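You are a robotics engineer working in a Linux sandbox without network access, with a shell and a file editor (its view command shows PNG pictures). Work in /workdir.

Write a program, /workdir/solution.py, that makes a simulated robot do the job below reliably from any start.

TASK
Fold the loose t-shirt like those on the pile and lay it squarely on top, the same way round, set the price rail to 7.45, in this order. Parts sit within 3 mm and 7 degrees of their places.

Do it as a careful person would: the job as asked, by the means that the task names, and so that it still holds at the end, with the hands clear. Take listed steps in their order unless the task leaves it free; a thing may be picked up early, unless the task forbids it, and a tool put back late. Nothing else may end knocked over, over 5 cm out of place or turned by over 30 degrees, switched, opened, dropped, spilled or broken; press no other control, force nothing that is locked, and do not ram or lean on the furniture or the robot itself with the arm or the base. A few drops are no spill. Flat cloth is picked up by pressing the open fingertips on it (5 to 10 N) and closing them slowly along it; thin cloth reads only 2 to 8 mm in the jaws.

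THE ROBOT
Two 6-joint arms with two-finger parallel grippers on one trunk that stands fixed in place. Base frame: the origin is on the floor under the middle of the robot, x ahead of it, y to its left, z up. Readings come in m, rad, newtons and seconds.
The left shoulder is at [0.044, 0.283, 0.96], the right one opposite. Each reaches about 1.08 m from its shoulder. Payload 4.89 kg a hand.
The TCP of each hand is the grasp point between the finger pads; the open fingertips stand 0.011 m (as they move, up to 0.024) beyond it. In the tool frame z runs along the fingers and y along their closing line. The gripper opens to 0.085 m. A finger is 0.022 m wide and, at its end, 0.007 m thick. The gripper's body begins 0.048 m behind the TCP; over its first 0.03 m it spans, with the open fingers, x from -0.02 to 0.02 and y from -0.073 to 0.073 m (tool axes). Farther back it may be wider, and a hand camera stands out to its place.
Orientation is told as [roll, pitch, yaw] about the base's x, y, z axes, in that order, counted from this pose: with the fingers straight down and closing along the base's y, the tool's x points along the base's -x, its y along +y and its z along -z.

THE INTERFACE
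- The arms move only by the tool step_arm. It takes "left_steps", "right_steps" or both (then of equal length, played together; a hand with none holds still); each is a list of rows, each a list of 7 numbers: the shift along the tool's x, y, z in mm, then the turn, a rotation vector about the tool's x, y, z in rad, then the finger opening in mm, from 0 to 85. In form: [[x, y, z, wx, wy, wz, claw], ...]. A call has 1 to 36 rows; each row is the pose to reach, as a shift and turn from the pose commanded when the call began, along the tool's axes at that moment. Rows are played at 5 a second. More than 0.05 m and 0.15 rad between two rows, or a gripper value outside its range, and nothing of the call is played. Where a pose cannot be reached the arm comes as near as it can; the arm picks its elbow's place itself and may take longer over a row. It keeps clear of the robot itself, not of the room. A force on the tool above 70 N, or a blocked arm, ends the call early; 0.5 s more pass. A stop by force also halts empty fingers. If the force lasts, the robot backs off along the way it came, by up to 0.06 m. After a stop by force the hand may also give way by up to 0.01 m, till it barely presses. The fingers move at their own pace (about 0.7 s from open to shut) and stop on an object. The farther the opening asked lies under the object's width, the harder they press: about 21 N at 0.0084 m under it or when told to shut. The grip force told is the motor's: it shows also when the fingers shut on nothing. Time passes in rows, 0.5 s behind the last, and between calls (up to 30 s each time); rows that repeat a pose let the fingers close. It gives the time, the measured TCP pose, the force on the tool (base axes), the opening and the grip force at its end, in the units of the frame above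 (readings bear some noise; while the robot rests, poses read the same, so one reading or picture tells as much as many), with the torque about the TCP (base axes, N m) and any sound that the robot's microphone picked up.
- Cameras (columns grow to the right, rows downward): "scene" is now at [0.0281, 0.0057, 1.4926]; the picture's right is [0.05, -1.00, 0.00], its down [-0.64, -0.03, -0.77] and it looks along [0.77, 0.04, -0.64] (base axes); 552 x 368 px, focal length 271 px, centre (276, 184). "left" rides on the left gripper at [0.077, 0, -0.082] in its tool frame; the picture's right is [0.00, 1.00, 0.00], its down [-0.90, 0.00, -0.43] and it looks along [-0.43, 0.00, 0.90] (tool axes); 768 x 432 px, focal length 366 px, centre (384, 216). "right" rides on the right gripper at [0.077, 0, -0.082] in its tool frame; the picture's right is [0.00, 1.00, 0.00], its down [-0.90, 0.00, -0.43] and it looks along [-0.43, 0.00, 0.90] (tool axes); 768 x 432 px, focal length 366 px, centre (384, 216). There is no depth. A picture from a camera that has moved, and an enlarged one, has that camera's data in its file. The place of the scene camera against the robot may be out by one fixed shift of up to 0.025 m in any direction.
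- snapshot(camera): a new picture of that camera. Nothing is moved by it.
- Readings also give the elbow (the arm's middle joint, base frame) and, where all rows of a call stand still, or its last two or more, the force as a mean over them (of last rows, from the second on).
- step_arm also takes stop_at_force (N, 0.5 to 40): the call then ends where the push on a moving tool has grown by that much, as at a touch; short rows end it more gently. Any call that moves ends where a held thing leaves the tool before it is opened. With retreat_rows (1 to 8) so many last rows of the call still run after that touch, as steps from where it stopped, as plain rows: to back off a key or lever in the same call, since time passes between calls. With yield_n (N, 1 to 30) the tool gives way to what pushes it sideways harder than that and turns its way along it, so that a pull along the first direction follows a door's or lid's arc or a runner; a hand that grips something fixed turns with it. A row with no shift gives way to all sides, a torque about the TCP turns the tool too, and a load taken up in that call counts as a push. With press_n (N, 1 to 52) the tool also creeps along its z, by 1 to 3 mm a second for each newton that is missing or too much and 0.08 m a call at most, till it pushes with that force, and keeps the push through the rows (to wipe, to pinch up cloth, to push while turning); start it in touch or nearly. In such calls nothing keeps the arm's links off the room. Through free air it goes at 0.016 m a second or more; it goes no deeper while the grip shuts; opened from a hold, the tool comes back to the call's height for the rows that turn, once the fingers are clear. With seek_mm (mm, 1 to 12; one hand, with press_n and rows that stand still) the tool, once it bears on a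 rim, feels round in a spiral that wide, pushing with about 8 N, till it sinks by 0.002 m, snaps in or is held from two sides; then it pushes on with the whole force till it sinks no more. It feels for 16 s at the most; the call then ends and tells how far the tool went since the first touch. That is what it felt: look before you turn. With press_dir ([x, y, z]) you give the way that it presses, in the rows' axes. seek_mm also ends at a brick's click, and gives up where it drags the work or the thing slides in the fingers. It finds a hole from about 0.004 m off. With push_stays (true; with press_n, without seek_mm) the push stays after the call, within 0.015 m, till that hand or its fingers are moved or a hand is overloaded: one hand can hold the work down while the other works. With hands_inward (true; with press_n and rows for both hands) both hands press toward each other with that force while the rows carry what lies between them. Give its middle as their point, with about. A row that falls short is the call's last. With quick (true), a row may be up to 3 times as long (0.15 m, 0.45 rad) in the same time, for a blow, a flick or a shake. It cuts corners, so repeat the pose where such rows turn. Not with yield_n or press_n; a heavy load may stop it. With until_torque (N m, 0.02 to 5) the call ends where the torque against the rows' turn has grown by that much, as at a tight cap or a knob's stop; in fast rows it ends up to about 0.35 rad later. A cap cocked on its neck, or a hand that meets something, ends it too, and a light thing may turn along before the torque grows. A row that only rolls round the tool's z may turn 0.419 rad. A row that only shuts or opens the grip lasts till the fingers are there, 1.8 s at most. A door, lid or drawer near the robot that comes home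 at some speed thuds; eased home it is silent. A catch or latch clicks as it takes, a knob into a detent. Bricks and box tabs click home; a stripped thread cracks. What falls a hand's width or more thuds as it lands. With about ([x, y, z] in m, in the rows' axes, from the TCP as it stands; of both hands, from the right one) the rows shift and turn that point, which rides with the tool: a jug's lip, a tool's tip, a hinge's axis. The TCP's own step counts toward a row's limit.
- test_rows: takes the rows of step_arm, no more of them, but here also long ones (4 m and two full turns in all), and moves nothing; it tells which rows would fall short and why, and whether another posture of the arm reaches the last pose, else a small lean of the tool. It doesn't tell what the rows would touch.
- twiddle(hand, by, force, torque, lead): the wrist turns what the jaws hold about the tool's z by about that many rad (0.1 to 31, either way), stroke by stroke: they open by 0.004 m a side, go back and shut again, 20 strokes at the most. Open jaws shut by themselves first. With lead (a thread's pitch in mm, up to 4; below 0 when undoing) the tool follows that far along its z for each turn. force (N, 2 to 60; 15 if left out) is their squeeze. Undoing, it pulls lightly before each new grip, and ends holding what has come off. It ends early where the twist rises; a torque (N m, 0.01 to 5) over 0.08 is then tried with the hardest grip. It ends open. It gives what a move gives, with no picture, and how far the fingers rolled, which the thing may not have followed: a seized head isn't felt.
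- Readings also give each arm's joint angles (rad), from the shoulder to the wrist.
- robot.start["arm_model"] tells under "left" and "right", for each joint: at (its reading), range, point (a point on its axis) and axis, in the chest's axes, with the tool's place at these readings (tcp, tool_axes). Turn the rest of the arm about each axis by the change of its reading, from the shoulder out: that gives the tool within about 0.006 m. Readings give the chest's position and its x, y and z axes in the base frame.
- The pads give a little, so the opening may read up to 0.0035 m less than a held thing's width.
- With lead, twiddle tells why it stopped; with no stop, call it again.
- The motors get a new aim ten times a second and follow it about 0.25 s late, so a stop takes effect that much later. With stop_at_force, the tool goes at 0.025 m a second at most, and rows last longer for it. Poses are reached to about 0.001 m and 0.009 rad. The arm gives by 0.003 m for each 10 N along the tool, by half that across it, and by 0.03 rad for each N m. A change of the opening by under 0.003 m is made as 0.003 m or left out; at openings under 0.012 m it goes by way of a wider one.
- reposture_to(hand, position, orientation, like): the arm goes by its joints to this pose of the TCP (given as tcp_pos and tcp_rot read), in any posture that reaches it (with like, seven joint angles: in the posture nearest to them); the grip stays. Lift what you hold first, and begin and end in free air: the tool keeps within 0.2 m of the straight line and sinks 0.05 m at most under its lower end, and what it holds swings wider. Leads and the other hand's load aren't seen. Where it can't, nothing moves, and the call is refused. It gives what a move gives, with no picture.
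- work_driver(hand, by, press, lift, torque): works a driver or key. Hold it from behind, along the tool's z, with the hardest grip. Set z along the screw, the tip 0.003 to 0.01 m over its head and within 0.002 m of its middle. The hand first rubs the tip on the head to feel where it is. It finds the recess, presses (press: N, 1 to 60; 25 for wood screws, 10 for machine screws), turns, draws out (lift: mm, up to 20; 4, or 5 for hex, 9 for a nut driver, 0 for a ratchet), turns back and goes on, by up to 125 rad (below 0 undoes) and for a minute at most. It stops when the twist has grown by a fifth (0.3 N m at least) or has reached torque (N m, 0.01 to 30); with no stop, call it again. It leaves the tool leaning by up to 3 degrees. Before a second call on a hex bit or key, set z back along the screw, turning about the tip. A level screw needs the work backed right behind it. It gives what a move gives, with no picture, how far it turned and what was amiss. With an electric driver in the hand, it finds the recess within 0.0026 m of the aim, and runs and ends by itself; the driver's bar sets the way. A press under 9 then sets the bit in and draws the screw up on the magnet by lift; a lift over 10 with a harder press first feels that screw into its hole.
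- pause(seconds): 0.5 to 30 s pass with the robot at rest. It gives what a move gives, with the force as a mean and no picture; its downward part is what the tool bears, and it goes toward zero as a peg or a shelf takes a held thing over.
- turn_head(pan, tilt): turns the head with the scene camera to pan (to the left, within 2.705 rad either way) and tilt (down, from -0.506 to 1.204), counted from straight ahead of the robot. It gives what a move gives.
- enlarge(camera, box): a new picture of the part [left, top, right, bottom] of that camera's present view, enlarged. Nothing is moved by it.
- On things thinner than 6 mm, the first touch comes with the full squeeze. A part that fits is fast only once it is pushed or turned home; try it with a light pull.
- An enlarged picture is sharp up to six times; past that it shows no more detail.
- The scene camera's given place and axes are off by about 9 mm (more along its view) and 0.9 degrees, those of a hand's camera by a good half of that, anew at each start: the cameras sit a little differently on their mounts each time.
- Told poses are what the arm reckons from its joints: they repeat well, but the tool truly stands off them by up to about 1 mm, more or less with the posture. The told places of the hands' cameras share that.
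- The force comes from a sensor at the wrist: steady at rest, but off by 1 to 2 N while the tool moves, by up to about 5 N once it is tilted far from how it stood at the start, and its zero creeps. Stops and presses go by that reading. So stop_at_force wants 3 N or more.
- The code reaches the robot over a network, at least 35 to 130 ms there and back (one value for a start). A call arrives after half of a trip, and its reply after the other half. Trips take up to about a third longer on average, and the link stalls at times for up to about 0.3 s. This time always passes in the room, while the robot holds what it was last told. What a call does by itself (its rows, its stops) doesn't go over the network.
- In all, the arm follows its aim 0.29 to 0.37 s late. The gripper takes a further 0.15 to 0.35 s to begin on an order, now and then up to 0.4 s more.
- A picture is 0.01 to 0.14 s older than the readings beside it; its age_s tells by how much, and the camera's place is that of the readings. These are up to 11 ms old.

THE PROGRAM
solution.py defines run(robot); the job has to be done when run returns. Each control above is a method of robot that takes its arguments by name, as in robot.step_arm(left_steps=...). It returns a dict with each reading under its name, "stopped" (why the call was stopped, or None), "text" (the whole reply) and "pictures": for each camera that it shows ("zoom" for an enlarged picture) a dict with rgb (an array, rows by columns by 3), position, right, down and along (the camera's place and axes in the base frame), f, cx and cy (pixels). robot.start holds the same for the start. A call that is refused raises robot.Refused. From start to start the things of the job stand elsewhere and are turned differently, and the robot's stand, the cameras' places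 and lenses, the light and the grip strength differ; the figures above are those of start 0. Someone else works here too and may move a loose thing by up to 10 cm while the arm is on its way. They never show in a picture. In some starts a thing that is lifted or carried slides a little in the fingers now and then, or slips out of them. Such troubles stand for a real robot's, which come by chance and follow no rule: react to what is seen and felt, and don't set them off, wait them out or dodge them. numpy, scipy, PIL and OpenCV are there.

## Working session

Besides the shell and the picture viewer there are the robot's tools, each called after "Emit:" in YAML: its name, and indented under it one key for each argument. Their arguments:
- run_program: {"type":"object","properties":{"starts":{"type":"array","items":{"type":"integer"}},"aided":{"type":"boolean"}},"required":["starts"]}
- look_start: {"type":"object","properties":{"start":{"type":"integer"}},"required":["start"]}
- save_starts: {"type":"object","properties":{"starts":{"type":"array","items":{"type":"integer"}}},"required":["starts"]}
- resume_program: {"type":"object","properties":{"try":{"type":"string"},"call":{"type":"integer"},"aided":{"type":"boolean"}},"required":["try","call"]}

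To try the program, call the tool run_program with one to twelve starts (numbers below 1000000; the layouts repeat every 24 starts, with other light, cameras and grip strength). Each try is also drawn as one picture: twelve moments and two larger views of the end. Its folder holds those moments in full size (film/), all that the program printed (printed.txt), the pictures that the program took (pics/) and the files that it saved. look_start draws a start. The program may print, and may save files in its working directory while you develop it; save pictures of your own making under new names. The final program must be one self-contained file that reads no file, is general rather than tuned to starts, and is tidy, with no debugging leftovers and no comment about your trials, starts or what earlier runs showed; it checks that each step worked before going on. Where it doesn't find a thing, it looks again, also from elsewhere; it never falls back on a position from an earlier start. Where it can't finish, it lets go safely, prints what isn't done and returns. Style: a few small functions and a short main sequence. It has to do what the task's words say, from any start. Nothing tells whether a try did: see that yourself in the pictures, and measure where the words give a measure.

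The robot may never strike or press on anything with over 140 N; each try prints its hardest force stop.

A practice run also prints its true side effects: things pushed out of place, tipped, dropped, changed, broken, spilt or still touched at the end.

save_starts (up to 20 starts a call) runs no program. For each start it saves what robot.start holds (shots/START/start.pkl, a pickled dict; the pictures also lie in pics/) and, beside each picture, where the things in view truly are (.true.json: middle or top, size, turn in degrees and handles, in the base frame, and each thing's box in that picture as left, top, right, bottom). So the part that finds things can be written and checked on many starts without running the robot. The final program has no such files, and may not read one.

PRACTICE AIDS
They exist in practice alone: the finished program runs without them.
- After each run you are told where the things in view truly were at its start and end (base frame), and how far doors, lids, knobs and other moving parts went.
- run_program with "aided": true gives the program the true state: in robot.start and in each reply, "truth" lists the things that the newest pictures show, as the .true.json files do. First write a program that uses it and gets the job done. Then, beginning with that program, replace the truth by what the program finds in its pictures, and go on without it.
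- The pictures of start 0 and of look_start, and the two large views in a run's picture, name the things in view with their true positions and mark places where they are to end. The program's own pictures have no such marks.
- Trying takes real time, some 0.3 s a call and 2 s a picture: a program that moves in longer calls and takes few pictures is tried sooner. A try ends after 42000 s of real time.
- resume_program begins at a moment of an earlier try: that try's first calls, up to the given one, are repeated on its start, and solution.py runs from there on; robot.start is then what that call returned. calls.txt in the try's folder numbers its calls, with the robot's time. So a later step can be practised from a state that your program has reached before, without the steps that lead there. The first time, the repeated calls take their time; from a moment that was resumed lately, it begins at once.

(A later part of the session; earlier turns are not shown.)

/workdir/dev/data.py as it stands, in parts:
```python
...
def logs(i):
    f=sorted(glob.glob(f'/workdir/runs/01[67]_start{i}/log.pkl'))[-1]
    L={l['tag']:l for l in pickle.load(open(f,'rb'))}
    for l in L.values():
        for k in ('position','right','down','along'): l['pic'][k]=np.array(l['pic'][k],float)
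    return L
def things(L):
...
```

```bash
cd /workdir; cat src/b_vision.py; cat dev/t3.py; cat dev/data.py
```

```text
# ---------------------------------------------------------------- pictures

# Colours as (log R/G, log B/G, log brightness), counted from the table's colour; each lit and in shade.
COLOURS = {'table': [(0, 0, 0), (0, 0, -0.5)], 'yellow': [(0.36, -0.87, 0.07), (0.45, -1.1, -0.5)],
           'wood': [(0.44, -0.48, 0), (0.6, -0.6, -0.7)], 'green': [(-0.25, -0.5, -0.06), (-0.4, -0.55, -0.7)],
           'red': [(0.96, -0.26, -0.06), (1.2, -0.2, -0.7)], 'blue': [(-0.16, 0.3, 0.04), (-0.3, 0.4, -0.6)],
           'purple': [(0.5, 0.33, 0.08), (0.55, 0.4, -0.6)], 'black': [(0.21, -0.12, -0.45), (0.2, -0.1, -1.2)],
           'white': [(0.2, -0.13, 0.4), (0.2, -0.13, 0.1)]}
CELL = 0.002
RASTER = np.stack(np.meshgrid(np.arange(0.5, 1.4, CELL), np.arange(-0.7, 0.85, CELL), 0, indexing='ij'), -1)[:, :, 0]
DIRECTIONS = np.array([[np.cos(a), np.sin(a)] for a in radians(np.arange(0, 360, 7.5))])


class View:
    """A picture with the corrected place of its camera."""

    def __init__(self, picture, camera, table, error):
        self.picture, self.camera, self.table = picture, camera, table
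        self.middle, self.focal = np.array([picture['cx'], picture['cy']]), picture['f']
        self.correct(error)
        light = np.log(cv2.GaussianBlur(picture['rgb'], (0, 0), 0.7).astype(np.float32) + 4)
        red, green, blue = np.moveaxis(light, -1, 0)
        self.shade = light.mean(-1)
        colour = np.stack([red - green, blue - green, self.shade], -1)
        bluish = colour[(blue - red > 0.14) & (blue - red < 0.5) & (self.shade > 4.2)]
        weight = np.array([1, 1, 0.3])
        kinds = np.concatenate(list(COLOURS.values())) * weight
        colour = (colour - np.median(bluish[::5], 0)) * weight
        self.labels = np.argmax(colour @ kinds.T - (kinds ** 2).sum(1) / 2, -1) // 2

    def correct(self, error):
        axes = np.column_stack([self.picture[k] for k in ('right', 'down', 'along')])
        self.place = self.picture['position'] + axes @ error[:3] - self.table * UP
        self.axes = axes @ Rotation.from_rotvec(error[3:]).as_matrix()

    def pixels(self, points):
        ray = (points - self.place) @ self.axes
        return self.middle + self.focal * ray[..., :2] / np.maximum(ray[..., 2:], 0.01)

    def points(self, pixels, height=0.0):
        ray = np.column_stack([(pixels - self.middle) / self.focal, np.ones(len(pixels))]) @ self.axes.T
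        return self.place + ray * (height - self.place[2]) / ray[:, 2:]

    def sample(self, image, points):
        at = (self.pixels(points) - 0.5).astype(np.float32)
        return cv2.remap(image.astype(np.float32), at[..., 0], at[..., 1], cv2.INTER_LINEAR)

    def mask(self, colour):
        return self.labels == list(COLOURS).index(colour)

    def covered_by(self, points):
        hull = cv2.convexHull(np.clip(self.pixels(points), -2e4, 2e4).astype(np.int32))
        return cv2.fillConvexPoly(np.zeros(self.labels.shape, np.uint8), hull, 1) > 0


def blobs(mask, neck=2, least=60):
    """The pixels of each patch of the mask; patches that touch by a thin neck are told apart."""
    cores, count = ndimage.label(ndimage.binary_erosion(mask, iterations=neck))
    if not count:
        return []
    distance, nearest = ndimage.distance_transform_edt(cores == 0, return_indices=True)
    owner = cores[tuple(nearest)] * (mask & (distance < 2.5 * neck))
    sizes = np.bincount(owner.ravel())
    return [np.argwhere(owner == k)[:, ::-1] + 0.5 for k in 1 + np.argsort(-sizes[1:])[:8] if sizes[k] >= least]


def prism(outline, low, high):
    return np.array([(u, v, h) for u, v in outline for h in (low, high)])


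def block(length, width, low, high):
    return prism([(a * length / 2, b * width / 2) for a in (-1, 1) for b in (-1, 1)], low, high)


def fit(view, pixels, shape, angles):
    """Places a shape so that its outline in the view hugs the pixels; gives the misfit (m) and the place."""
    extent = (pixels @ DIRECTIONS.T).max(0) + 0.3
    middle = view.points(pixels.mean(0, keepdims=True), shape[:, 2].mean())[0]
    size = np.linalg.norm(middle - view.place) / view.focal

    def gaps(x):
        return (view.pixels(Place(x[:2], x[2]).points(shape)) @ DIRECTIONS.T).max(0) - extent

    fits = [least_squares(gaps, [*placed(shape.mean(0)[:2], middle[:2], a).xy, a], loss='soft_l1', x_scale=[1, 1, 20])
            for a in angles]
    best = min(fits, key=lambda f: f.cost)
    return size * np.abs(best.fun).mean(), Place(best.x[:2], best.x[2])


# ---------------------------------------------------------------- calibrating the cameras

def bare_table(view):
    return view.sample(view.mask('table'), RASTER) > 0.5


def mottling(view):
    """The fine pattern of the bare table top from above, and where it is seen."""
    bare = cv2.erode(bare_table(view).astype(np.float32), np.ones((7, 7)))
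    shade = view.sample(view.shade, RASTER) * bare
    fine, coarse = (cv2.GaussianBlur(shade, (0, 0), s) / (cv2.GaussianBlur(bare, (0, 0), s) + 1e-6) for s in (1, 5))
    return np.clip(fine - coarse, -0.02, 0.02) * bare, bare


def same_spots(first, second, reach, size=48):
    """Pairs of points at which two rasters of mottling show the same patch of table."""
    both, pairs = first[1] * second[1] > 0, []
    for i in range(reach, both.shape[0] - size - reach, size // 2):
        for j in range(reach, both.shape[1] - size - reach, size // 2):
            patch = np.s_[i:i + size, j:j + size]
            if both[patch].mean() < 0.6:
                continue
            around = second[0][i - reach:i + size + reach, j - reach:j + size + reach]
            score = cv2.matchTemplate(around, first[0][patch], cv2.TM_CCOEFF_NORMED)
            p, q = np.unravel_index(score.argmax(), score.shape)
            if score[p, q] > 0.5 and 0 < p < 2 * reach and 0 < q < 2 * reach:
                peak = [(a - c) / (2 * (a - 2 * b + c)) for a, b, c in (score[p - 1:p + 2, q], score[p, q - 1:q + 2])]
                here = RASTER[patch][both[patch]].mean(0)
                pairs.append([here, here + CELL * np.array([p + peak[0] - reach, q + peak[1] - reach, 0])])
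    return np.array(pairs).reshape(-1, 2, 3)


def calibrate(views):
    """The errors of the camera mounts that make all views agree on the table top, or None."""
    spread = np.repeat([0.005, 0.009, 0.02, 0.016], 3)
    x = np.zeros(12)

    def disagreement(x):
        for view in views:
            view.correct(x[:6] if view.camera == 'right' else x[6:])
        return np.concatenate([x / spread] + [1000 * (a.points(p) - b.points(q))[:, :2].ravel() for a, p, b, q in links])

    for reach in (36, 4):
        rasters, links = [mottling(view) for view in views], []
        for i, a in enumerate(views):
            for j, b in enumerate(views[:i]):
                pairs = same_spots(rasters[i], rasters[j], reach)
                links.append((a, a.pixels(pairs[:, 0]), b, b.pixels(pairs[:, 1])))
        for loss in ('soft_l1', 'cauchy'):
            x = least_squares(disagreement, x, loss=loss, x_scale=spread).x
        disagreement(x)
    if min(sum(len(p) for a, p, b, _ in links if (a.camera == b.camera) == same) for same in (True, False)) < 30:
        return None
    return {'right': x[:6], 'scene': x[6:]}


def table_edges(views):
    """The x of the table's near edge and the y of its right edge, from views taken over the table."""
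    top = ndimage.binary_opening(sum(bare_table(view) for view in views) > 0, iterations=2)
    parts = ndimage.label(top)[0]
    top = parts == 1 + np.bincount(parts.ravel())[1:].argmax()
    near = RASTER[top.argmax(0)[top.any(0)], 0, 0]
    right = RASTER[0, top.argmax(1)[top.any(1)], 1]
    return [np.median(edge[edge < np.percentile(edge, 15) + 0.008]) - CELL / 2 for edge in (near, right)]


import sys,time; sys.path.insert(0,'dev')
from data import *
exec(open('src/a_motion.py').read()+open('src/b_vision.py').read())
np.set_printoptions(precision=1,suppress=True,linewidth=220)
TILES={'green':'green pound tile','red':'red seven tile','black':'black point tile','blue':'blue four tile','purple':'purple five tile'}
HALF=[(0,0.1665),(0.249,0.204),(0.340,0.259),(0.408,0.138),(0.45,0.052)]
OPEN=prism(HALF+[(u,-v) for u,v in HALF],0.001,0.003)
cal={}
for i in range(12):
    L=logs(i); T=things(L)
    V={t:View(L[t]['pic'],'scene' if t[0]=='z' else 'right',0.74,np.zeros(6)) for t in ('v1','v2','v3','v5','zl','zr')}
    E=calibrate(list(V.values())); ed=table_edges([V['v2'],V['v3']]); cal[i]=(E,ed); out=['%.4f %.3f'%tuple(ed)]
    top=np.array([[x,y,0] for x in (ed[0],1.25) for y in (ed[1],0.7)])
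    def err(m,p,t,per=180): return '%.1f:%s %.0f'%(m*1000,(p.xy-t['centre'][:2])*1000,wrapped(np.degrees(p.angle)-t['yaw'],per))
    for tag,c,n,sh in [('tile','red',TILES['red'],block(.03,.015,0,.052)),('rail0','wood','price rail',block(.2,.052,0,.026)),('zr','wood','price rail',block(.2,.052,0,.026)),('zr','yellow','top',block(.189,.229,0.006,.036))]:
        v=V.get(tag) or View(L[tag]['pic'],'right',0.74,E['right'])
        m,p=min((fit(v,b,sh,radians([0,45,90,135])) for b in blobs(v.mask(c)&v.covered_by(top))),key=lambda r:r[0]); out.append(err(m,p,T[n]))
    v=V['zl']; m,p=fit(v,blobs(v.mask('yellow'),3)[0],OPEN,[0]); oc=np.array(T['yellow t-shirt']['own_corners'])[:,:2]
    out.append('%.1f %s %s'%(m*1000,(p(0,-0.1665)[:2]-oc[0])*1000,(p(.34,.259)[:2]-oc[2])*1000))
    print(i,*out,sep=' | ')
    out=[]
    for tag in ('v1','zr'):
      v=V[tag]
      for c,n in TILES.items():
        F=[fit(v,b,block(.03,.015,0,.052),radians([0,45,90,135])) for b in blobs(v.mask(c)&v.covered_by(top),1,40)]
        if not F: out.append('none'); continue
        m,p=min(F,key=lambda r:r[0]); out.append('%.1f:%.0f/%.0f'%(m*1000,np.linalg.norm(p.xy-T[n]['centre'][:2])*1000,wrapped(np.degrees(p.angle)-T[n]['yaw'],180)))
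    print('    ',*out)
pickle.dump(cal,open('dev/cal.pkl','wb'))
import pickle,glob,numpy as np,cv2,sys
sys.path.insert(0,'/workdir/dev')
from off import *
def logs(i):
    f=sorted(glob.glob(f'/workdir/runs/01[67]_start{i}/log.pkl'))[-1]
    L={l['tag']:l for l in pickle.load(open(f,'rb'))}
    for l in L.values():
        for k in ('position','right','down','along'): l['pic'][k]=np.array(l['pic'][k],float)
    return L
def things(L):
    T={}
    for l in L.values():
        for t in l['truth']:
            n=t['name']
            if 'folded' in n: n='top' if t['centre'][2]>0.76 else 'bottom'
            T[n]=t
    return T
```

```bash
cd /workdir; cat dev/base.py; cat dev/f1.py
```

```text
import numpy as np, cv2, pickle, time
from scipy.spatial.transform import Rotation as Rot, Slerp
R0=np.diag([-1.,1.,-1.])
def rot(roll=0,pitch=0,yaw=0):
    return Rot.from_euler('xyz',[roll,pitch,yaw]).as_matrix()@R0
def angles(h,p,R):
    z=R[:,2]; ax=np.cross([0,0,-1.],z); sw=ax/(np.linalg.norm(ax)+1e-12)*np.arccos(np.clip(-z[2],-1,1))
    Y=Rot.from_rotvec(-sw).as_matrix()@R@R0; c=np.arctan2(p[1]-BASE[h][1],p[0]-BASE[h][0])
    return np.array([sw[0],sw[1],(np.arctan2(Y[1,0],Y[0,0])-c+np.pi)%(2*np.pi)-np.pi+c])
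def attitude(a): return Rot.from_rotvec([a[0],a[1],0]).as_matrix()@Rot.from_euler('z',a[2]).as_matrix()@R0
class Bot:
    def __init__(s,robot):
        s.r=robot; s.last=robot.start; s.cmd={}; s.grip={}
        for h in ('left','right'):
            s.sync(h); s.grip[h]=min(85,s.last[h+'_width']*1000)
            if s.grip[h]<12: s.grip[h]=0
    def pose(s,h):
        return np.array(s.last[h+'_tcp_pos']),rot(*s.last[h+'_tcp_rot'])
    def sync(s,h): s.cmd[h]=s.pose(h)
    def play(s,paths,**kw):
        """paths: hand -> list of (p,R,grip)"""
        k=max(max(np.linalg.norm(P[0][0]-s.cmd[h][0])/0.048,Rot.from_matrix(s.cmd[h][1].T@P[0][1]).magnitude()/0.145) for h,P in paths.items())
        if k>1:
            print('lead-in %.1f'%k); k=int(np.ceil(k))
            paths={h:[(s.cmd[h][0]+(P[0][0]-s.cmd[h][0])*i/k,s.cmd[h][1]@Rot.from_rotvec(Rot.from_matrix(s.cmd[h][1].T@P[0][1]).as_rotvec()*i/k).as_matrix(),P[0][2]) for i in range(1,k)]+P for h,P in paths.items()}
        n=len(next(iter(paths.values())))
        for i in range(0,n,36):
            a={}
            for h,P in paths.items():
                p0,r0=s.cmd[h]
                a[h+'_steps']=[[*map(float,r0.T@(p-p0)*1000),*map(float,Rot.from_matrix(r0.T@r).as_rotvec()),float(g)] for p,r,g in P[i:i+36]]
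            s.last=s.r.step_arm(**a,**kw)
            for h,P in paths.items():
                p,r,g=P[i:i+36][-1]; s.cmd[h]=(p,r); s.grip[h]=g
                e=np.linalg.norm(s.pose(h)[0]-p)
                if e>0.008 and not kw: print('SHORT',h,p.round(3),s.pose(h)[0],s.last[h+'_joint angles'])
                if s.last['stopped'] or 'press_n' in kw or e>0.008: s.sync(h)
            if s.last['stopped']:
                print('STOP',s.last['stopped']); break
        return s.last
    def go(s,step=0.04,turn=0.13,hold=0,kw={},**goals):
        """goals: hand=(p,R[,grip]) or list of them"""
        goals={h:(g if isinstance(g,list) else [g]) for h,g in goals.items()}
        cur={h:(*s.cmd[h],s.grip[h]) for h in goals}; paths={h:[] for h in goals}
        for k in range(len(next(iter(goals.values())))):
            n=1; nxt={}
            for h in goals:
                g=goals[h][k]; p=cur[h][0] if g[0] is None else np.array(g[0],float); r=cur[h][1] if g[1] is None else g[1]
                nxt[h]=(p,r,g[2] if len(g)>2 else cur[h][2])
                n=max(n,int(np.ceil(np.linalg.norm(p-cur[h][0])/step-1e-6)),int(np.ceil(np.linalg.norm(angles(h,p,r)-angles(h,*cur[h][:2]))/turn-1e-6)))
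            for h in goals:
                a0,a1=angles(h,*cur[h][:2]),angles(h,*nxt[h][:2])
                for i in range(1,n+1):
                    t=i/n
                    paths[h].append((cur[h][0]*(1-t)+nxt[h][0]*t,attitude(a0*(1-t)+a1*t),cur[h][2]*(1-t)+nxt[h][2]*t))
            cur=nxt
        for h in paths: paths[h]+= [paths[h][-1]]*hold
        return s.play(paths,**kw)
    def show(s,tag=''):
        L=s.last
        print(tag,'t=%.1f'%L['t'],*['%s %s %s F%s w%.4f |'%(h[0],L[h+'_tcp_pos'],L[h+'_tcp_rot'],L[h+'_contact_force'],L[h+'_width']) for h in ('left','right')])
def proj(pic,P):
    d=np.asarray(P,float)-pic['position']; z=d@pic['along']
    return np.stack([pic['cx']+pic['f']*(d@pic['right'])/z,pic['cy']+pic['f']*(d@pic['down'])/z],-1)
def scene(b):
    if not hasattr(b,'sc'): b.sc=b.r.start.get('pictures',{}).get('scene') or b.r.snapshot(camera='scene')['pictures']['scene']
    return b.sc
def zoom(b,c=(0.85,0.24,0.76),w=0.55):
    u,v=proj(scene(b),c); w=w*scene(b)['f']
    return b.r.enlarge(camera='scene',box=[int(u-w/2),int(v-w/3),int(u+w/2),int(v+w/3)])['pictures']['zoom']
def shirt(b):
    t=[t for t in b.r.pause(seconds=0.5)['truth'] if t['name']=='yellow t-shirt']
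    print(t)
    return t[0] if t else None
def pinch(b,h,xy,R,op=40,z=0.74,force=7,n=8):
    p=np.array([*xy,z+0.06])
    b.go(**{h:(p,R,op)})
    b.go(**{h:(p-[0,0,0.03],R)})
    b.go(step=0.005,kw=dict(stop_at_force=4),**{h:(p-[0,0,0.06],R)}); b.show('touch')
    p,R=b.cmd[h]
    b.play({h:[(p,R,op)]*3+[(p,R,op*(1-(i+1)/n)) for i in range(n)]+[(p,R,0)]*3},press_n=force,press_dir=list(map(float,R.T@[0,0,-1]))); b.show('shut')
TABLE=0.74
BASE={'left':np.array([0.06,0.42]),'right':np.array([0.06,-0.42])}
def lean(heading,tilt,spin=0):
    return Rot.from_euler('z',heading).as_matrix()@Rot.from_euler('y',-tilt).as_matrix()@Rot.from_euler('z',spin).as_matrix()@R0
def tcp_for(c,R):
    """TCP for lowest fingertip point at c"""
    return np.asarray(c,float)-R@[0.010*np.clip(-R[2,0]*3,-1,1),0,0.0235]
class Frame:
    def __init__(s,o,a): s.o=np.array(o[:2],float); s.a=a; s.u=np.array([np.cos(a),np.sin(a)]); s.v=np.array([-np.sin(a),np.cos(a)])
    def __call__(s,u,v,h=0): return np.array([*(s.o+u*s.u+v*s.v),TABLE+h])
def pinch2(b,G,op,shift=None,n=3,deeper=0.0005,h0=0.0):
    """G: hand->(contact point,R)"""
    b.go(**{h:[(tcp_for(c+[0,0,0.09],R),R,op),(tcp_for(c+[0,0,0.012+h0],R),R)] for h,(c,R) in G.items()})
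    for h,(c,R) in G.items():
        b.go(step=0.002,kw=dict(stop_at_force=3),**{h:(tcp_for(c+[0,0,-0.004],R),R)}); b.show('touch')
    P={}
    for h in G:
        p,R=b.cmd[h]; s=np.zeros(3) if shift is None else shift[h]
        F=b.last[h+'_contact_force'][2]
        p=p-[0,0,deeper+0.0003*5]
        P[h]=[(p,R,op)]+[(p+s*(i+1)/n+[0,0,0.0015*(i+1)/n*op/30],R,op*(1-(i+1)/n)) for i in range(n)]
        P[h]+=[P[h][-1]]*3
    b.play(P); b.show('shut')

KEYS=[(0.5097, 0.234, 1.082), (0.54, 0.1505, 1.0466), (0.6111, 0.1902, 1.037), (0.5167, 0.2174, 1.0589), (0.5033, 0.247, 1.0602), (0.5897, 0.2213, 1.0802), (0.6558, 0.301, 0.9928), (0.5472, 0.2517, 1.0005), (0.5219, 0.2051, 1.0727), (0.5064, 0.2394, 1.0299), (0.5217, 0.2055, 1.0462), (0.5773, 0.1907, 1.0776)]
def variant(robot): return KEYS.index(tuple(robot.start['left_tcp_pos']))
def pinch3(b,G,n=3,force=7):
    """G: hand->(contact point,R,opening,shift)"""
    b.go(**{h:[(tcp_for(c+[0,0,0.08],R),R,op),(tcp_for(c+[0,0,0.006],R),R)] for h,(c,R,op,s) in G.items()})
    P={}
    for h,(c,R,op,s) in G.items():
        p,R=b.cmd[h]
        P[h]=[(p,R,op)]*3+[(p+s*(i+1)/n,R,op*(1-(i+1)/n)) for i in range(n)]
        P[h]+=[P[h][-1]]*2
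    b.play(P,press_n=force); print('shut',[b.last[h+'_width'] for h in G])
def stretch(h,p,R):
    z=R[:,2]; W=p-0.242*z-[*BASE[h],0.96]; dd=np.hypot(W[0],W[1])
    ph=np.arctan2(W[1],W[0])+np.sign(BASE[h][1])*np.arcsin(0.134/dd)
    j=np.array([-z[2],z[0]*np.cos(ph)+z[1]*np.sin(ph)])
    return np.linalg.norm(np.array([np.sqrt(dd*dd-0.134**2),W[2]])-0.1*j/np.linalg.norm(j))/0.817
def least_tilt(h,c,heading,spin=0,lo=0,hi=38):
    for t in np.radians(np.arange(lo,hi+0.1,1.0)):
        R=lean(heading,t,spin)
        if stretch(h,tcp_for(c,R),R)<0.975: break
    return t
def tru(b,name='yellow t-shirt'):
    r=b.r.snapshot(camera='scene')
    return [t for t in r['truth'] if t['name']==name][0]
def tframe(t):
    oc=np.array(t['own_corners']); o=(oc[0]+oc[1])/2; dd=np.array(t['neck'])-o
    return Frame(o,np.arctan2(dd[1],dd[0]))
def release(b,hands,op=30):
    b.play({h:[(*b.cmd[h],op)]*2+[(b.cmd[h][0]+[0,0,0.02*k],b.cmd[h][1],op) for k in (1,2,4)] for h in hands})
def clear(b):
    b.go(left=([0.62,0.62,1.0],rot(),44),step=0.049)
def zs(b,c=(0.8,0.26,0.74)):
    return zoom(b,c,w=0.62)
d=np.radians
def v3(a): return np.array([a[0],a[1],0.])
def side_fold(b,S,s,fold=0.092,fr=0.3,wipe=0.03,wh=0.010):
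    cuff=np.array([-0.52,0.854]); nrm=v3(cuff[0]*S.u+s*cuff[1]*S.v)
    gl=np.array([0.340,0.259])*(1-fr)+np.array([0.249,0.204])*fr-cuff*0.010; gr=np.array([0.011,0.1665-0.010])
    cl=S(gl[0],s*gl[1]); cr=S(gr[0],s*gr[1]); hd=S.a+s*d(31)
    t0=least_tilt('left',cl,hd); tr=least_tilt('right',cr,S.a,lo=20,hi=45)
    pinch3(b,{'left':(cl,lean(hd,t0),46,-nrm*0.023),'right':(cr,lean(S.a,tr),46,-s*0.023*v3(S.v))})
    gl=gl-cuff*0.023; gr=gr-[0,0.023]; N=16; P={'left':[],'right':[]}
    t1=least_tilt('left',S(gl[0],s*(2*fold-gl[1]-0.04)),S.a-s*d(31))
    for i in range(1,N+1):
        th=np.pi*i/N
        for h,g in (('left',gl),('right',gr)):
            dd=g[1]-fold
            R=lean(S.a+s*d(31)*np.cos(th),t0+(t1-t0)*i/N) if h=='left' else lean(S.a,tr)
            P[h].append((tcp_for(S(g[0],s*(fold+dd*np.cos(th)+0.006*i/N),0.85*dd*np.sin(th)+0.002+(wh+(0.003 if s>0 and h=='left' else 0))*i/N),R),R,0))
    b.play(P)
    wipe_out(b,{'left':v3(cuff[0]*S.u-s*cuff[1]*S.v),'right':-s*v3(S.v)},wipe)
def wipe_out(b,D,wipe,op=30):
    P={}
    for h,e in D.items():
        p,R=b.cmd[h]; q=p+e*(op/2000 if wipe else 0)
        P[h]=[(p,R,op),(q,R,op)]+[(q+e*wipe*k/3,R,op) for k in (1,2,3)]+[(q+e*wipe+[0,0,k],R,op) for k in (0.02,0.05,0.09)]
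    b.play(P)
def slide(b,G,move,force=4,n=8,h0=0.012):
    """G: hand->(contact,R,opening); move(t,c,R)->(c,R)"""
    b.go(**{h:[(tcp_for(c+[0,0,0.08],R),R,op),(tcp_for(c+[0,0,h0],R),R)] for h,(c,R,op) in G.items()})
    P={}
    for h,(c,R,op) in G.items():
        P[h]=[(*b.cmd[h],op)]*3
        for i in range(1,n+1):
            c1,R1=move(i/n,c,R); P[h].append((tcp_for(c1+[0,0,h0],R1),R1,op))
    b.play(P,press_n=force)
    b.go(**{h:(b.cmd[h][0]+[0,0,0.08],None) for h in G})
def vee(s,a,pitch,roll=22):
    return Rot.from_euler('z',a).as_matrix()@Rot.from_euler('y',-pitch).as_matrix()@lean(-s*d(90),d(roll),0 if s>0 else -np.pi+1e-3)
HS=(('left',1),('right',-1))
def hem_up(b,S,F,g,uh,pitch0,wipe=0.02,w=0.065,hend=0.022):
    uf=(uh+0.02)/2; L=uf-g
    def both(u,hh,pt,fr=F,ww=w+0.002):
        return {h:(fr(u,s*ww,hh)-0.0235*vee(s,fr.a,pt)[:,2],vee(s,fr.a,pt),0) for h,s in HS}
    a0=d(30); k0=both(g+0.002,0.03,pitch0,S); k1=both(uf-L*np.cos(a0),L*np.sin(a0),pitch0*0.8)
    b.go(step=0.015,**{h:[k0[h],k1[h]] for h,s in HS})
    N=20; K=[]
    for i in range(1,N+1):
        th=a0+(np.pi-a0)*i/N
        K.append(both(uf-L*np.cos(th)-0.02*i/N,L*np.sin(th)*(1-0.12*min(1,i/8))+hend*i/N,pitch0*0.8*max(0,1-i/9)))
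    b.play({h:[k[h] for k in K] for h,s in HS})
    wipe_out(b,{h:v3(F.u) for h,s in HS},wipe)
def away(b):
    b.go(step=0.049,left=([0.62,0.62,1.0],lean(d(-20),0),44),right=([0.62,-0.4,1.0],lean(d(-20),0),44))
def package(b,mode,wipe,edge=0.597):
    S=tframe(tru(b))
    side_fold(b,S,-1,wipe=wipe); away(b); zs(b)
    t=tru(b); dn=np.array(t['neck'][:2])-S(0.434,0)[:2]; S=Frame(S.o+dn*0.7,S.a)
    mv=np.array([-0.022,-0.06,0])
    slide(b,{'left':(S(0.31,-0.075),lean(S.a,least_tilt('left',S(0.31,-0.075),S.a,lo=10)),20),'right':(S(0.025,-0.075),lean(S.a,d(20)),20)},lambda t,c,R:(c+mv*t,R))
    away(b); zs(b); t=tru(b); print('slid',S(0.434,0)+mv,t['neck'],S(0,0.1665)+mv,t['own_corners'][1])
    n=np.array(t['neck'][:2]); c=np.array(t['own_corners'][1][:2]); a=np.arctan2(*(n-c)[::-1])+np.arctan2(0.1665,0.434)
    S=Frame(n-0.434*np.array([np.cos(a),np.sin(a)]),a)
    side_fold(b,S,1,wipe=wipe); away(b); zs(b)
    t=tru(b); dn=np.array(t['neck'][:2])-S(0.434,0)[:2]; S=Frame(S.o+dn*0.7,S.a)
    uh=0.42; F=Frame((edge-0.03-(uh+0.02)/2,S.o[1]),0)
    if mode=='pinch':
        b.go(right=([0.55,0.0,0.95],lean(d(-45),0)),left=([0.62,0.45,0.95],lean(d(-45),0)))
        pinch3(b,{h:(S(0.012,s*0.065),vee(s,S.a,0),58,0.029*v3(S.u)) for h,s in HS},force=10)
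        hem_up(b,S,F,0.041,uh,0)
    else:
        mv=np.array([edge-0.035-S.o[0],0,0])
        b.go(right=([0.55,0.0,0.95],lean(d(-45),0)),left=([0.62,0.45,0.95],lean(d(-45),0)))
        slide(b,{h:(S(0.055,s*0.065),vee(s,S.a,0),0) for h,s in HS},lambda t,c,R:(c+mv*t,R))
        S=Frame(S.o+mv[:2],S.a); pt=d(65); g=0.028
        b.go(**{h:[(S(-0.06,s*0.065,0.09),vee(s,S.a,pt/2),44),(S(-0.02,s*0.065,0.012)-0.0235*vee(s,S.a,pt)[:,2],vee(s,S.a,pt))] for h,s in HS})
        zs(b)
        b.go(step=0.012,**{h:(S(g,s*0.065,-0.002)-0.0235*vee(s,S.a,pt)[:,2],None) for h,s in HS})
        b.go(hold=2,**{h:(None,None,0) for h,s in HS}); print('faces',b.last['left_width'],b.last['right_width'])
        hem_up(b,S,F,g,uh,pt,wipe=0.02,hend=0.018)
    away(b); zs(b,(0.68,0.2,0.74)); t=tru(b); print(t['corners'],t['top_z'])
    return F
```

```bash
cd /workdir; cat dev/f2.py; cat dev/e9.py; cat dev/off.py; cat dev/last.sh; ls runs | tail -30
```

```text
d=np.radians
def e2(a): return np.array([np.cos(a),np.sin(a),0])
def Rz(a): return Rot.from_euler('z',a).as_matrix()
def press(b,h,c0,R0_,c1,turn,op=85,force=5,h0=0.015):
    z=np.array([0,0,h0]); tip=lambda c,R:c+z-0.011*R[:,2]+[0,0,0.01*np.hypot(*R[:2,2])]
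    b.go(step=0.049,**{h:[(tip(c0,R0_)+[0,0,0.08],R0_,op),(tip(c0,R0_),R0_)]})
    n=int(max(np.linalg.norm(c1-c0)/0.015,abs(turn)/0.14))+1
    P=[(*b.cmd[h],op)]*6+[(tip(c0+(c1-c0)*i/n,Rz(turn*i/n)@R0_),Rz(turn*i/n)@R0_,op) for i in range(1,n+1)]
    b.play({h:P},press_n=force); b.show('pressed')
    b.go(**{h:(b.cmd[h][0]+[0,0,0.1],None)})
def vee(s,a,pitch,roll=20):
    return Rz(a)@Rot.from_euler('y',-pitch).as_matrix()@lean(-s*d(90),d(roll),0 if s>0 else -np.pi+1e-3)
HS=(('left',1),('right',-1))
def pair(F,u,hh,pt,w,op=0):
    return {h:(F(u,s*w,hh)-0.0235*vee(s,F.a,pt)[:,2],vee(s,F.a,pt),op) for h,s in HS}
def via(b,K,**kw): return b.go(**kw,**{h:[k[h] for k in K] for h,s in HS})
def run(robot):
    b=Bot(robot); P0=np.array([0.948,-0.196,0.782]); P1=np.array([0.92,-0.09,0.782]); a1=d(12)
    b.go(right=([0.7,-0.2,1.0],lean(d(31),d(15))),left=([0.68,0.22,0.9],rot(yaw=d(100))),step=0.049)
    press(b,'right',P0,lean(d(31),d(15)),P1,a1-d(31),h0=0.008)
    b.go(right=([0.6,-0.4,1.0],rot()),step=0.049)
    press(b,'left',np.array([0.69,0.22,0.75]),rot(yaw=d(100)),np.array([0.76,0.22,0.75]),0)
    press(b,'left',np.array([0.745,0.22,0.75]),rot(yaw=d(100)),np.array([0.72,0.2,0.75]),d(-205))
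    b.go(left=([0.66,0.55,1.0],lean(d(-90),d(10))),right=([0.6,-0.35,1.0],lean(d(90),d(10),-np.pi+1e-3)),step=0.049); zs(b); zoom(b,P1,0.45); t=tru(b); print(t)
    C=np.array(t['corners'])[:,:2]; C=C[np.argsort(-C[:,0])[:2]]; C=C[np.argsort(C[:,1])]; e=C[1]-C[0]
    F=Frame(C.mean(0),np.arctan2(-e[0],e[1])); w=0.066; print(F.o,F.a)
    pinch3(b,{h:(F(-0.008,s*w),vee(s,F.a,0),56,-0.028*e2(F.a)) for h,s in HS},force=7); zs(b)
    via(b,[pair(F,-0.04,0.04,0,w+0.002),pair(F,-0.10,0.17,d(10),w+0.002),pair(F,-0.14,0.30,d(30),w+0.002)],step=0.02); zs(b,(0.7,0.2,0.9)); b.show()
    G=Frame(P1,a1); L=0.215; top=0.042
    via(b,[pair(G,0.11,top+L+0.03,d(50),w+0.002)],step=0.025,hold=2); zoom(b,P1+[0,0,0.1],0.6); b.show()
    via(b,[pair(G,0.105,top+L-0.02,d(50),w+0.002),pair(G,-0.098,top+0.014,d(45),w+0.002)],step=0.012,hold=1); zoom(b,P1,0.45)
    via(b,[pair(G,-0.098,top+0.014,d(45),w+0.002,30),pair(G,-0.105,top+0.018,d(45),w+0.002,30),pair(G,-0.16,top+0.04,d(45),w+0.002,30)],step=0.012)
    b.go(left=([0.66,0.55,1.05],lean(d(-90),d(10))),right=([0.6,-0.45,1.05],lean(d(31),d(10))),step=0.049); zoom(b,P1,0.35); print(tru(b))
    press(b,'right',P1+[0,0,0.015],lean(a1,d(15)),P0+[0,0,0.015],d(31)-a1)
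    b.go(right=([0.6,-0.5,1.05],rot()),step=0.049); zoom(b,P0,0.35); print(tru(b))
import json,pickle,numpy as np,cv2
def truth(i):
    th={}
    for c in ('left','right','scene'):
        for t in json.load(open(f'/workdir/shots/{i}/pics/000_{c}.true.json'))['things']:
            th.setdefault(t['name'],{}).update(t)
    return th
def start(i): return pickle.load(open(f'/workdir/shots/{i}/start.pkl','rb'))
def load(f):
    d=json.load(open(f[:-4]+'.json')); d={k:(np.array(v) if isinstance(v,list) else v) for k,v in d.items()}
    d['rgb']=cv2.imread(f)[:,:,::-1].copy(); return d
def proj(pic,P):
    d=np.asarray(P,float)-pic['position']; z=d@pic['along']
    return np.stack([pic['cx']+pic['f']*(d@pic['right'])/z,pic['cy']+pic['f']*(d@pic['down'])/z],-1)
def ortho(pic,z,x0,x1,y0,y1,res=0.002):
    X,Y=np.meshgrid(np.arange(x1,x0,-res),np.arange(y1,y0,-res),indexing='ij')
    uv=proj(pic,np.stack([X,Y,np.full_like(X,z)],-1)).astype(np.float32)-0.5
    return cv2.remap(pic['rgb'],uv[...,0],uv[...,1],cv2.INTER_LINEAR)
def grid(im,x0,x1,y0,y1,res,step=0.1):
    im=im.copy()
    for x in np.arange(np.ceil(x0/step)*step,x1,step):
        r=int(round((x1-x)/res)); im[r:r+1,::3]=255; cv2.putText(im,'%.2f'%x,(0,r),0,0.35,(255,0,0))
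    for y in np.arange(np.ceil(y0/step)*step,y1,step):
        c=int(round((y1-y)/res)); im[::3,c:c+1]=255; cv2.putText(im,'%.2f'%y,(c,10),0,0.35,(255,0,0))
    return im
n=$(ls /workdir/runs | tail -1 | cut -d_ -f1); ls -dv /workdir/runs/${n}_*
009_start48
009_start72
009_start96
010_start0
010_start24
010_start48
010_start72
011_start0
011_start120
011_start24
011_start48
011_start72
011_start96
012_start0
013_start0
014_start0
015_start0
016_start0
016_start1
016_start10
016_start11
016_start2
016_start3
016_start4
016_start5
016_start6
016_start7
016_start8
016_start9
017x_start0
```

```bash
cd /workdir; ls runs | head -100 | tr '\n' ' '; cat solution.py | tail -40; nproc; free -g; python3 - <<'E'
import sys; sys.path.insert(0,'dev')
from data import *
L=logs(0); T=things(L)
for k,v in T.items(): print(k,v)
E
```

```text
002_start1 004_start0 005_start0 007_start0 007_start24 007_start48 009_start0 009_start120 009_start144 009_start168 009_start192 009_start216 009_start24 009_start240 009_start264 009_start48 009_start72 009_start96 010_start0 010_start24 010_start48 010_start72 011_start0 011_start120 011_start24 011_start48 011_start72 011_start96 012_start0 013_start0 014_start0 015_start0 016_start0 016_start1 016_start10 016_start11 016_start2 016_start3 016_start4 016_start5 016_start6 016_start7 016_start8 016_start9 017x_start0 def Rz(a): return Rot.from_euler('z',a).as_matrix()
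def press(b,h,c0,R0_,c1,turn,op=85,force=5,h0=0.015):
    z=np.array([0,0,h0]); tip=lambda c,R:c+z-0.011*R[:,2]+[0,0,0.01*np.hypot(*R[:2,2])]
    b.go(step=0.049,**{h:[(tip(c0,R0_)+[0,0,0.08],R0_,op),(tip(c0,R0_),R0_)]})
    n=int(max(np.linalg.norm(c1-c0)/0.015,abs(turn)/0.14))+1
    P=[(*b.cmd[h],op)]*6+[(tip(c0+(c1-c0)*i/n,Rz(turn*i/n)@R0_),Rz(turn*i/n)@R0_,op) for i in range(1,n+1)]
    b.play({h:P},press_n=force); b.show('pressed')
    b.go(**{h:(b.cmd[h][0]+[0,0,0.1],None)})
def vee(s,a,pitch,roll=20):
    return Rz(a)@Rot.from_euler('y',-pitch).as_matrix()@lean(-s*d(90),d(roll),0 if s>0 else -np.pi+1e-3)
HS=(('left',1),('right',-1))
def pair(F,u,hh,pt,w,op=0):
    return {h:(F(u,s*w,hh)-0.0235*vee(s,F.a,pt)[:,2],vee(s,F.a,pt),op) for h,s in HS}
def via(b,K,**kw): return b.go(**kw,**{h:[k[h] for k in K] for h,s in HS})
import re
def test(b,K):
    a={}
    for h in K[0]:
        p0,r0=b.cmd[h]
        a[h+'_steps']=[[*map(float,r0.T@(k[h][0]-p0)*1000),*map(float,Rot.from_matrix(r0.T@k[h][1]).as_rotvec()),40.] for k in K]
    return b.r.test_rows(**a)['text']
def run(robot):
    b=Bot(robot); first=True
    b.go(step=0.049,left=([0.7,0.6,1.0],lean(d(10),d(10))),right=([0.6,0.0,0.95],lean(d(10),d(30))))
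    cuff=np.array([-0.52,0.854]); gl=np.array([0.340,0.259])*0.7+np.array([0.249,0.204])*0.3-cuff*0.010; gr=np.array([0.011,0.1565])
    for a in (0,15,30):
      for y in (0.33,0.28,0.23):
        S=Frame((0,0),d(a)); S=Frame(np.array([0.63,y])-S(0,0.1665)[:2],d(a)); out=[]
        for tr in (20,35,48):
            cl=S(*gl); t0=least_tilt('left',cl,S.a+d(31)); t1=least_tilt('left',S(gl[0],-0.07),S.a-d(31)); K=[]
            for th,up in [(0,0.08)]+[(t,0) for t in np.linspace(0,np.pi,7)]:
                k={}
                for h,g in (('left',gl),('right',gr)):
                    dd=g[1]-0.092; R=lean(S.a+d(31)*np.cos(th),t0+(t1-t0)*th/np.pi) if h=='left' else lean(S.a,d(tr))
                    k[h]=(tcp_for(S(g[0],0.092+dd*np.cos(th),0.85*dd*np.sin(th)+0.002+up),R),R)
                K.append(k)
            t=test(b,K)
            if first: print(t); first=False
            out.append('%d:%.2f %s'%(tr,stretch('right',*K[1]['right']),re.sub(r'\s+',' ',t)[:70]))
        print(a,y,*out,sep=' | ')
2
               total        used        free      shared  buff/cache   available
Mem:               3           0           3           0           0           3
Swap:              0           0           0
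yellow t-shirt {'name': 'yellow t-shirt', 'centre': [0.864, 0.236, 0.742], 'corners': [[0.639, 0.061, 0.742], [0.988, -0.012, 0.743], [0.97, 0.492, 0.743], [0.627, 0.394, 0.742]], 'top_z': 0.748, 'own_corners': [[0.639, 0.061, 0.742], [0.627, 0.394, 0.742], [0.97, 0.492, 0.743], [0.988, -0.012, 0.743]], 'lies_open': 1.0, 'neck': [1.067, 0.243, 0.742]}
price rail {'name': 'price rail', 'centre': [0.727, -0.258, 0.753], 'size': [0.2, 0.052, 0.026], 'yaw': -89.0, 'tilt': 0, 'foot_top_z': [0.74, 0.766]}
green pound tile {'name': 'green pound tile', 'centre': [0.725, -0.429, 0.766], 'size': [0.03, 0.015, 0.052], 'yaw': 48.0, 'tilt': 0, 'foot_top_z': [0.74, 0.792]}
red seven tile {'name': 'red seven tile', 'centre': [0.65, -0.094, 0.766], 'size': [0.03, 0.015, 0.052], 'yaw': -138.0, 'tilt': 0, 'foot_top_z': [0.74, 0.792]}
black point tile {'name': 'black point tile', 'centre': [0.646, -0.343, 0.766], 'size': [0.03, 0.015, 0.052], 'yaw': -120.0, 'tilt': 0, 'foot_top_z': [0.74, 0.792]}
blue four tile {'name': 'blue four tile', 'centre': [0.689, 0.025, 0.766], 'size': [0.03, 0.015, 0.052], 'yaw': 173.0, 'tilt': 0, 'foot_top_z': [0.74, 0.792]}
purple five tile {'name': 'purple five tile', 'centre': [0.644, -0.275, 0.766], 'size': [0.03, 0.015, 0.052], 'yaw': 133.0, 'tilt': 0, 'foot_top_z': [0.74, 0.792]}
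top {'name': 'folded yellow t-shirt', 'centre': [0.948, -0.196, 0.771], 'size': [0.189, 0.229, 0.021], 'yaw': -59.0, 'tilt': 0, 'foot_top_z': [0.761, 0.782]}
bottom {'name': 'folded yellow t-shirt', 'centre': [0.944, -0.198, 0.75], 'size': [0.189, 0.229, 0.021], 'yaw': -61.0, 'tilt': 0, 'foot_top_z': [0.738, 0.762]}
blue seed tube {'name': 'blue seed tube', 'centre': [0.736, -0.85, 0.769], 'size': [0.024, 0.024, 0.058], 'yaw': -90.0, 'tilt': 0, 'foot_top_z': [0.74, 0.798]}
```

View /workdir/start0/pics/000_scene.png

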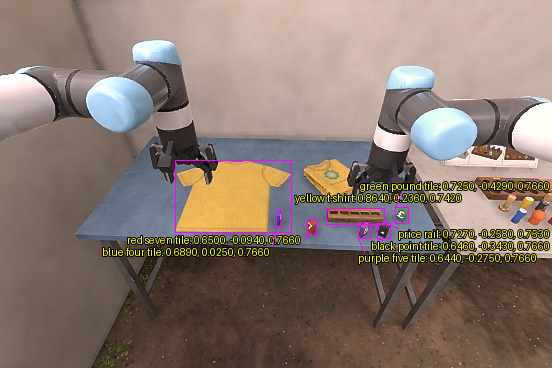

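```bash
cd /workdir; for d in runs/01[1-5]_start0; do echo $d; ls $d/pics | grep png | tr '\n' ' '; echo; done; cat dev/mont.py; python3 dev/mont.py 4 400 runs/014_start0/pics/*zoom*.png
```

```text
runs/011_start0
000_left.png 000_right.png 000_scene.png 001_scene.png 009_zoom.png 010_scene.png 016_zoom.png 017_scene.png 
runs/012_start0
054_scene.png 055_zoom.png 057_zoom.png 060_zoom.png 062_zoom.png 065_zoom.png 067_zoom.png 072_zoom.png 073_scene.png 
runs/013_start0
057_scene.png 058_zoom.png 059_scene.png 065_zoom.png 066_scene.png 071_zoom.png 072_scene.png 
runs/014_start0

runs/015_start0
066_scene.png 067_zoom.png 068_zoom.png 069_scene.png 073_zoom.png 075_zoom.png 078_zoom.png 080_zoom.png 084_zoom.png 085_scene.png 091_zoom.png 092_scene.png 
import sys
from PIL import Image, ImageDraw
cols=int(sys.argv[1]); W=int(sys.argv[2]); fs=sys.argv[3:]
ims=[Image.open(f).convert('RGB') for f in fs]
ims=[m.resize((W,int(m.size[1]*W/m.size[0])),Image.LANCZOS) for m in ims]
H=max(m.size[1] for m in ims)
o=Image.new('RGB',(W*cols,H*((len(ims)+cols-1)//cols)))
for i,m in enumerate(ims):
    ImageDraw.Draw(m).text((3,3),'/'.join(fs[i].split('/')[-3:]),fill=(255,0,0))
    o.paste(m,((i%cols)*W,(i//cols)*H))
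o.save('/workdir/pics/m.png')ls: cannot access 'runs/014_start0/pics': No such file or directory
Traceback (most recent call last):
  File "/workdir/dev/mont.py", line 4, in <module>
    ims=[Image.open(f).convert('RGB') for f in fs]
         ~~~~~~~~~~^^^
FileNotFoundError: [Errno 2] No such file or directory: 'runs/014_start0/pics/*zoom*.png'
```

View /workdir/pics/m.png

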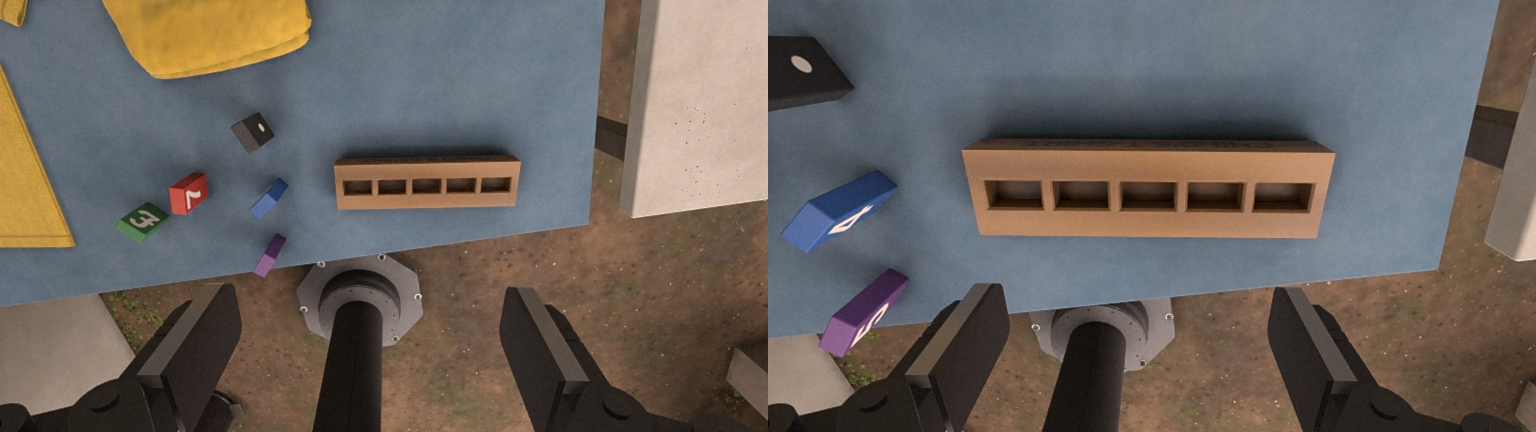

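```bash
cd /workdir; python3 dev/mont.py 4 380 runs/015_start0/pics/*zoom*.png runs/011_start0/pics/*zoom*.png runs/012_start0/pics/055_zoom.png runs/013_start0/pics/058_zoom.png; cat runs/015_start0/printed.txt | tail -30
```

```text
pressed t=98.2 l [0.6803, 0.2199, 0.9] [-0.002, -0.005, 1.745] F[0.0, -0.1, 0.3] w0.0304 | r [0.9194, -0.0876, 0.7907] [-0.002, -0.265, 0.21] F[-0.4, -1.4, 3.5] w0.0856 |
pressed t=107.8 l [0.7596, 0.22, 0.7604] [0.0, 0.004, 1.746] F[-1.4, 0.4, 1.4] w0.0851 | r [0.6013, -0.4004, 0.9997] [0.002, -0.003, -0.002] F[-0.4, 0.9, 0.2] w0.0851 |
pressed t=117.5 l [0.7212, 0.2003, 0.758] [0.007, 0.005, -1.838] F[0.6, 1.6, 6.1] w0.0856 | r [0.6013, -0.4004, 0.9996] [0.002, -0.003, -0.002] F[0.4, 0.3, -0.6] w0.0851 |
{'name': 'yellow t-shirt', 'centre': [0.755, 0.188, 0.752], 'corners': [[0.65, 0.102, 0.753], [0.856, 0.103, 0.76], [0.84, 0.286, 0.757], [0.645, 0.297, 0.751]], 'top_z': 0.776, 'own_corners': [[0.637, 0.267, 0.755], [0.648, 0.131, 0.746], [0.725, 0.217, 0.749], [0.739, 0.153, 0.756]], 'lies_open': 0.28, 'neck': [0.647, 0.188, 0.742]}
[0.848  0.1945] 0.08720992553091027
shut [0.0084, 0.0077]
 t=135.5 l [0.6897, 0.2546, 1.0545] [0.548, -0.304, -1.669] F[-0.3, -8.5, -1.1] w0.0079 | r [0.7027, 0.1078, 1.0524] [0.543, 0.304, -1.299] F[-1.0, 7.5, -1.3] w0.0068 |
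SHORT right [ 1.027 -0.145  1.041] [ 1.0256 -0.1416  1.0331] [0.033, 1.03, 0.0, 0.723, 2.566, 1.089, 1.442]
 t=140.1 l [0.9942, 0.0009, 1.0357] [0.897, -0.225, -1.639] F[1.2, -7.2, -1.6] w0.0077 | r [1.0256, -0.1416, 1.0331] [0.895, 0.225, -1.089] F[-1.7, 6.8, -0.8] w0.0068 |
{'name': 'yellow t-shirt', 'centre': [0.894, -0.093, 0.789], 'corners': [[0.826, -0.201, 0.804], [1.024, -0.157, 0.806], [0.952, 0.054, 0.754], [0.78, -0.032, 0.788]], 'top_z': 0.815, 'own_corners': [[0.952, 0.054, 0.754], [1.011, -0.13, 0.791], [0.929, -0.065, 0.79], [0.926, -0.115, 0.797]], 'lies_open': 0.3, 'neck': [1.005, -0.061, 0.783]}
pressed t=161.6 l [0.659, 0.5495, 1.0464] [-0.002, -0.171, -1.57] F[-1.5, -0.4, 0.4] w0.0297 | r [0.9538, -0.1977, 0.803] [0.003, -0.267, 0.539] F[-0.6, 3.6, 3.0] w0.0851 |
lead-in 1.0
{'name': 'yellow t-shirt', 'centre': [0.908, -0.147, 0.792], 'corners': [[0.86, -0.253, 0.792], [1.055, -0.161, 0.786], [0.92, 0.035, 0.748], [0.804, -0.075, 0.803]], 'top_z': 0.841, 'own_corners': [[0.92, 0.035, 0.748], [1.025, -0.164, 0.793], [0.936, -0.122, 0.795], [0.937, -0.175, 0.794]], 'lies_open': 0.31, 'neck': [1.015, -0.121, 0.783]}
```

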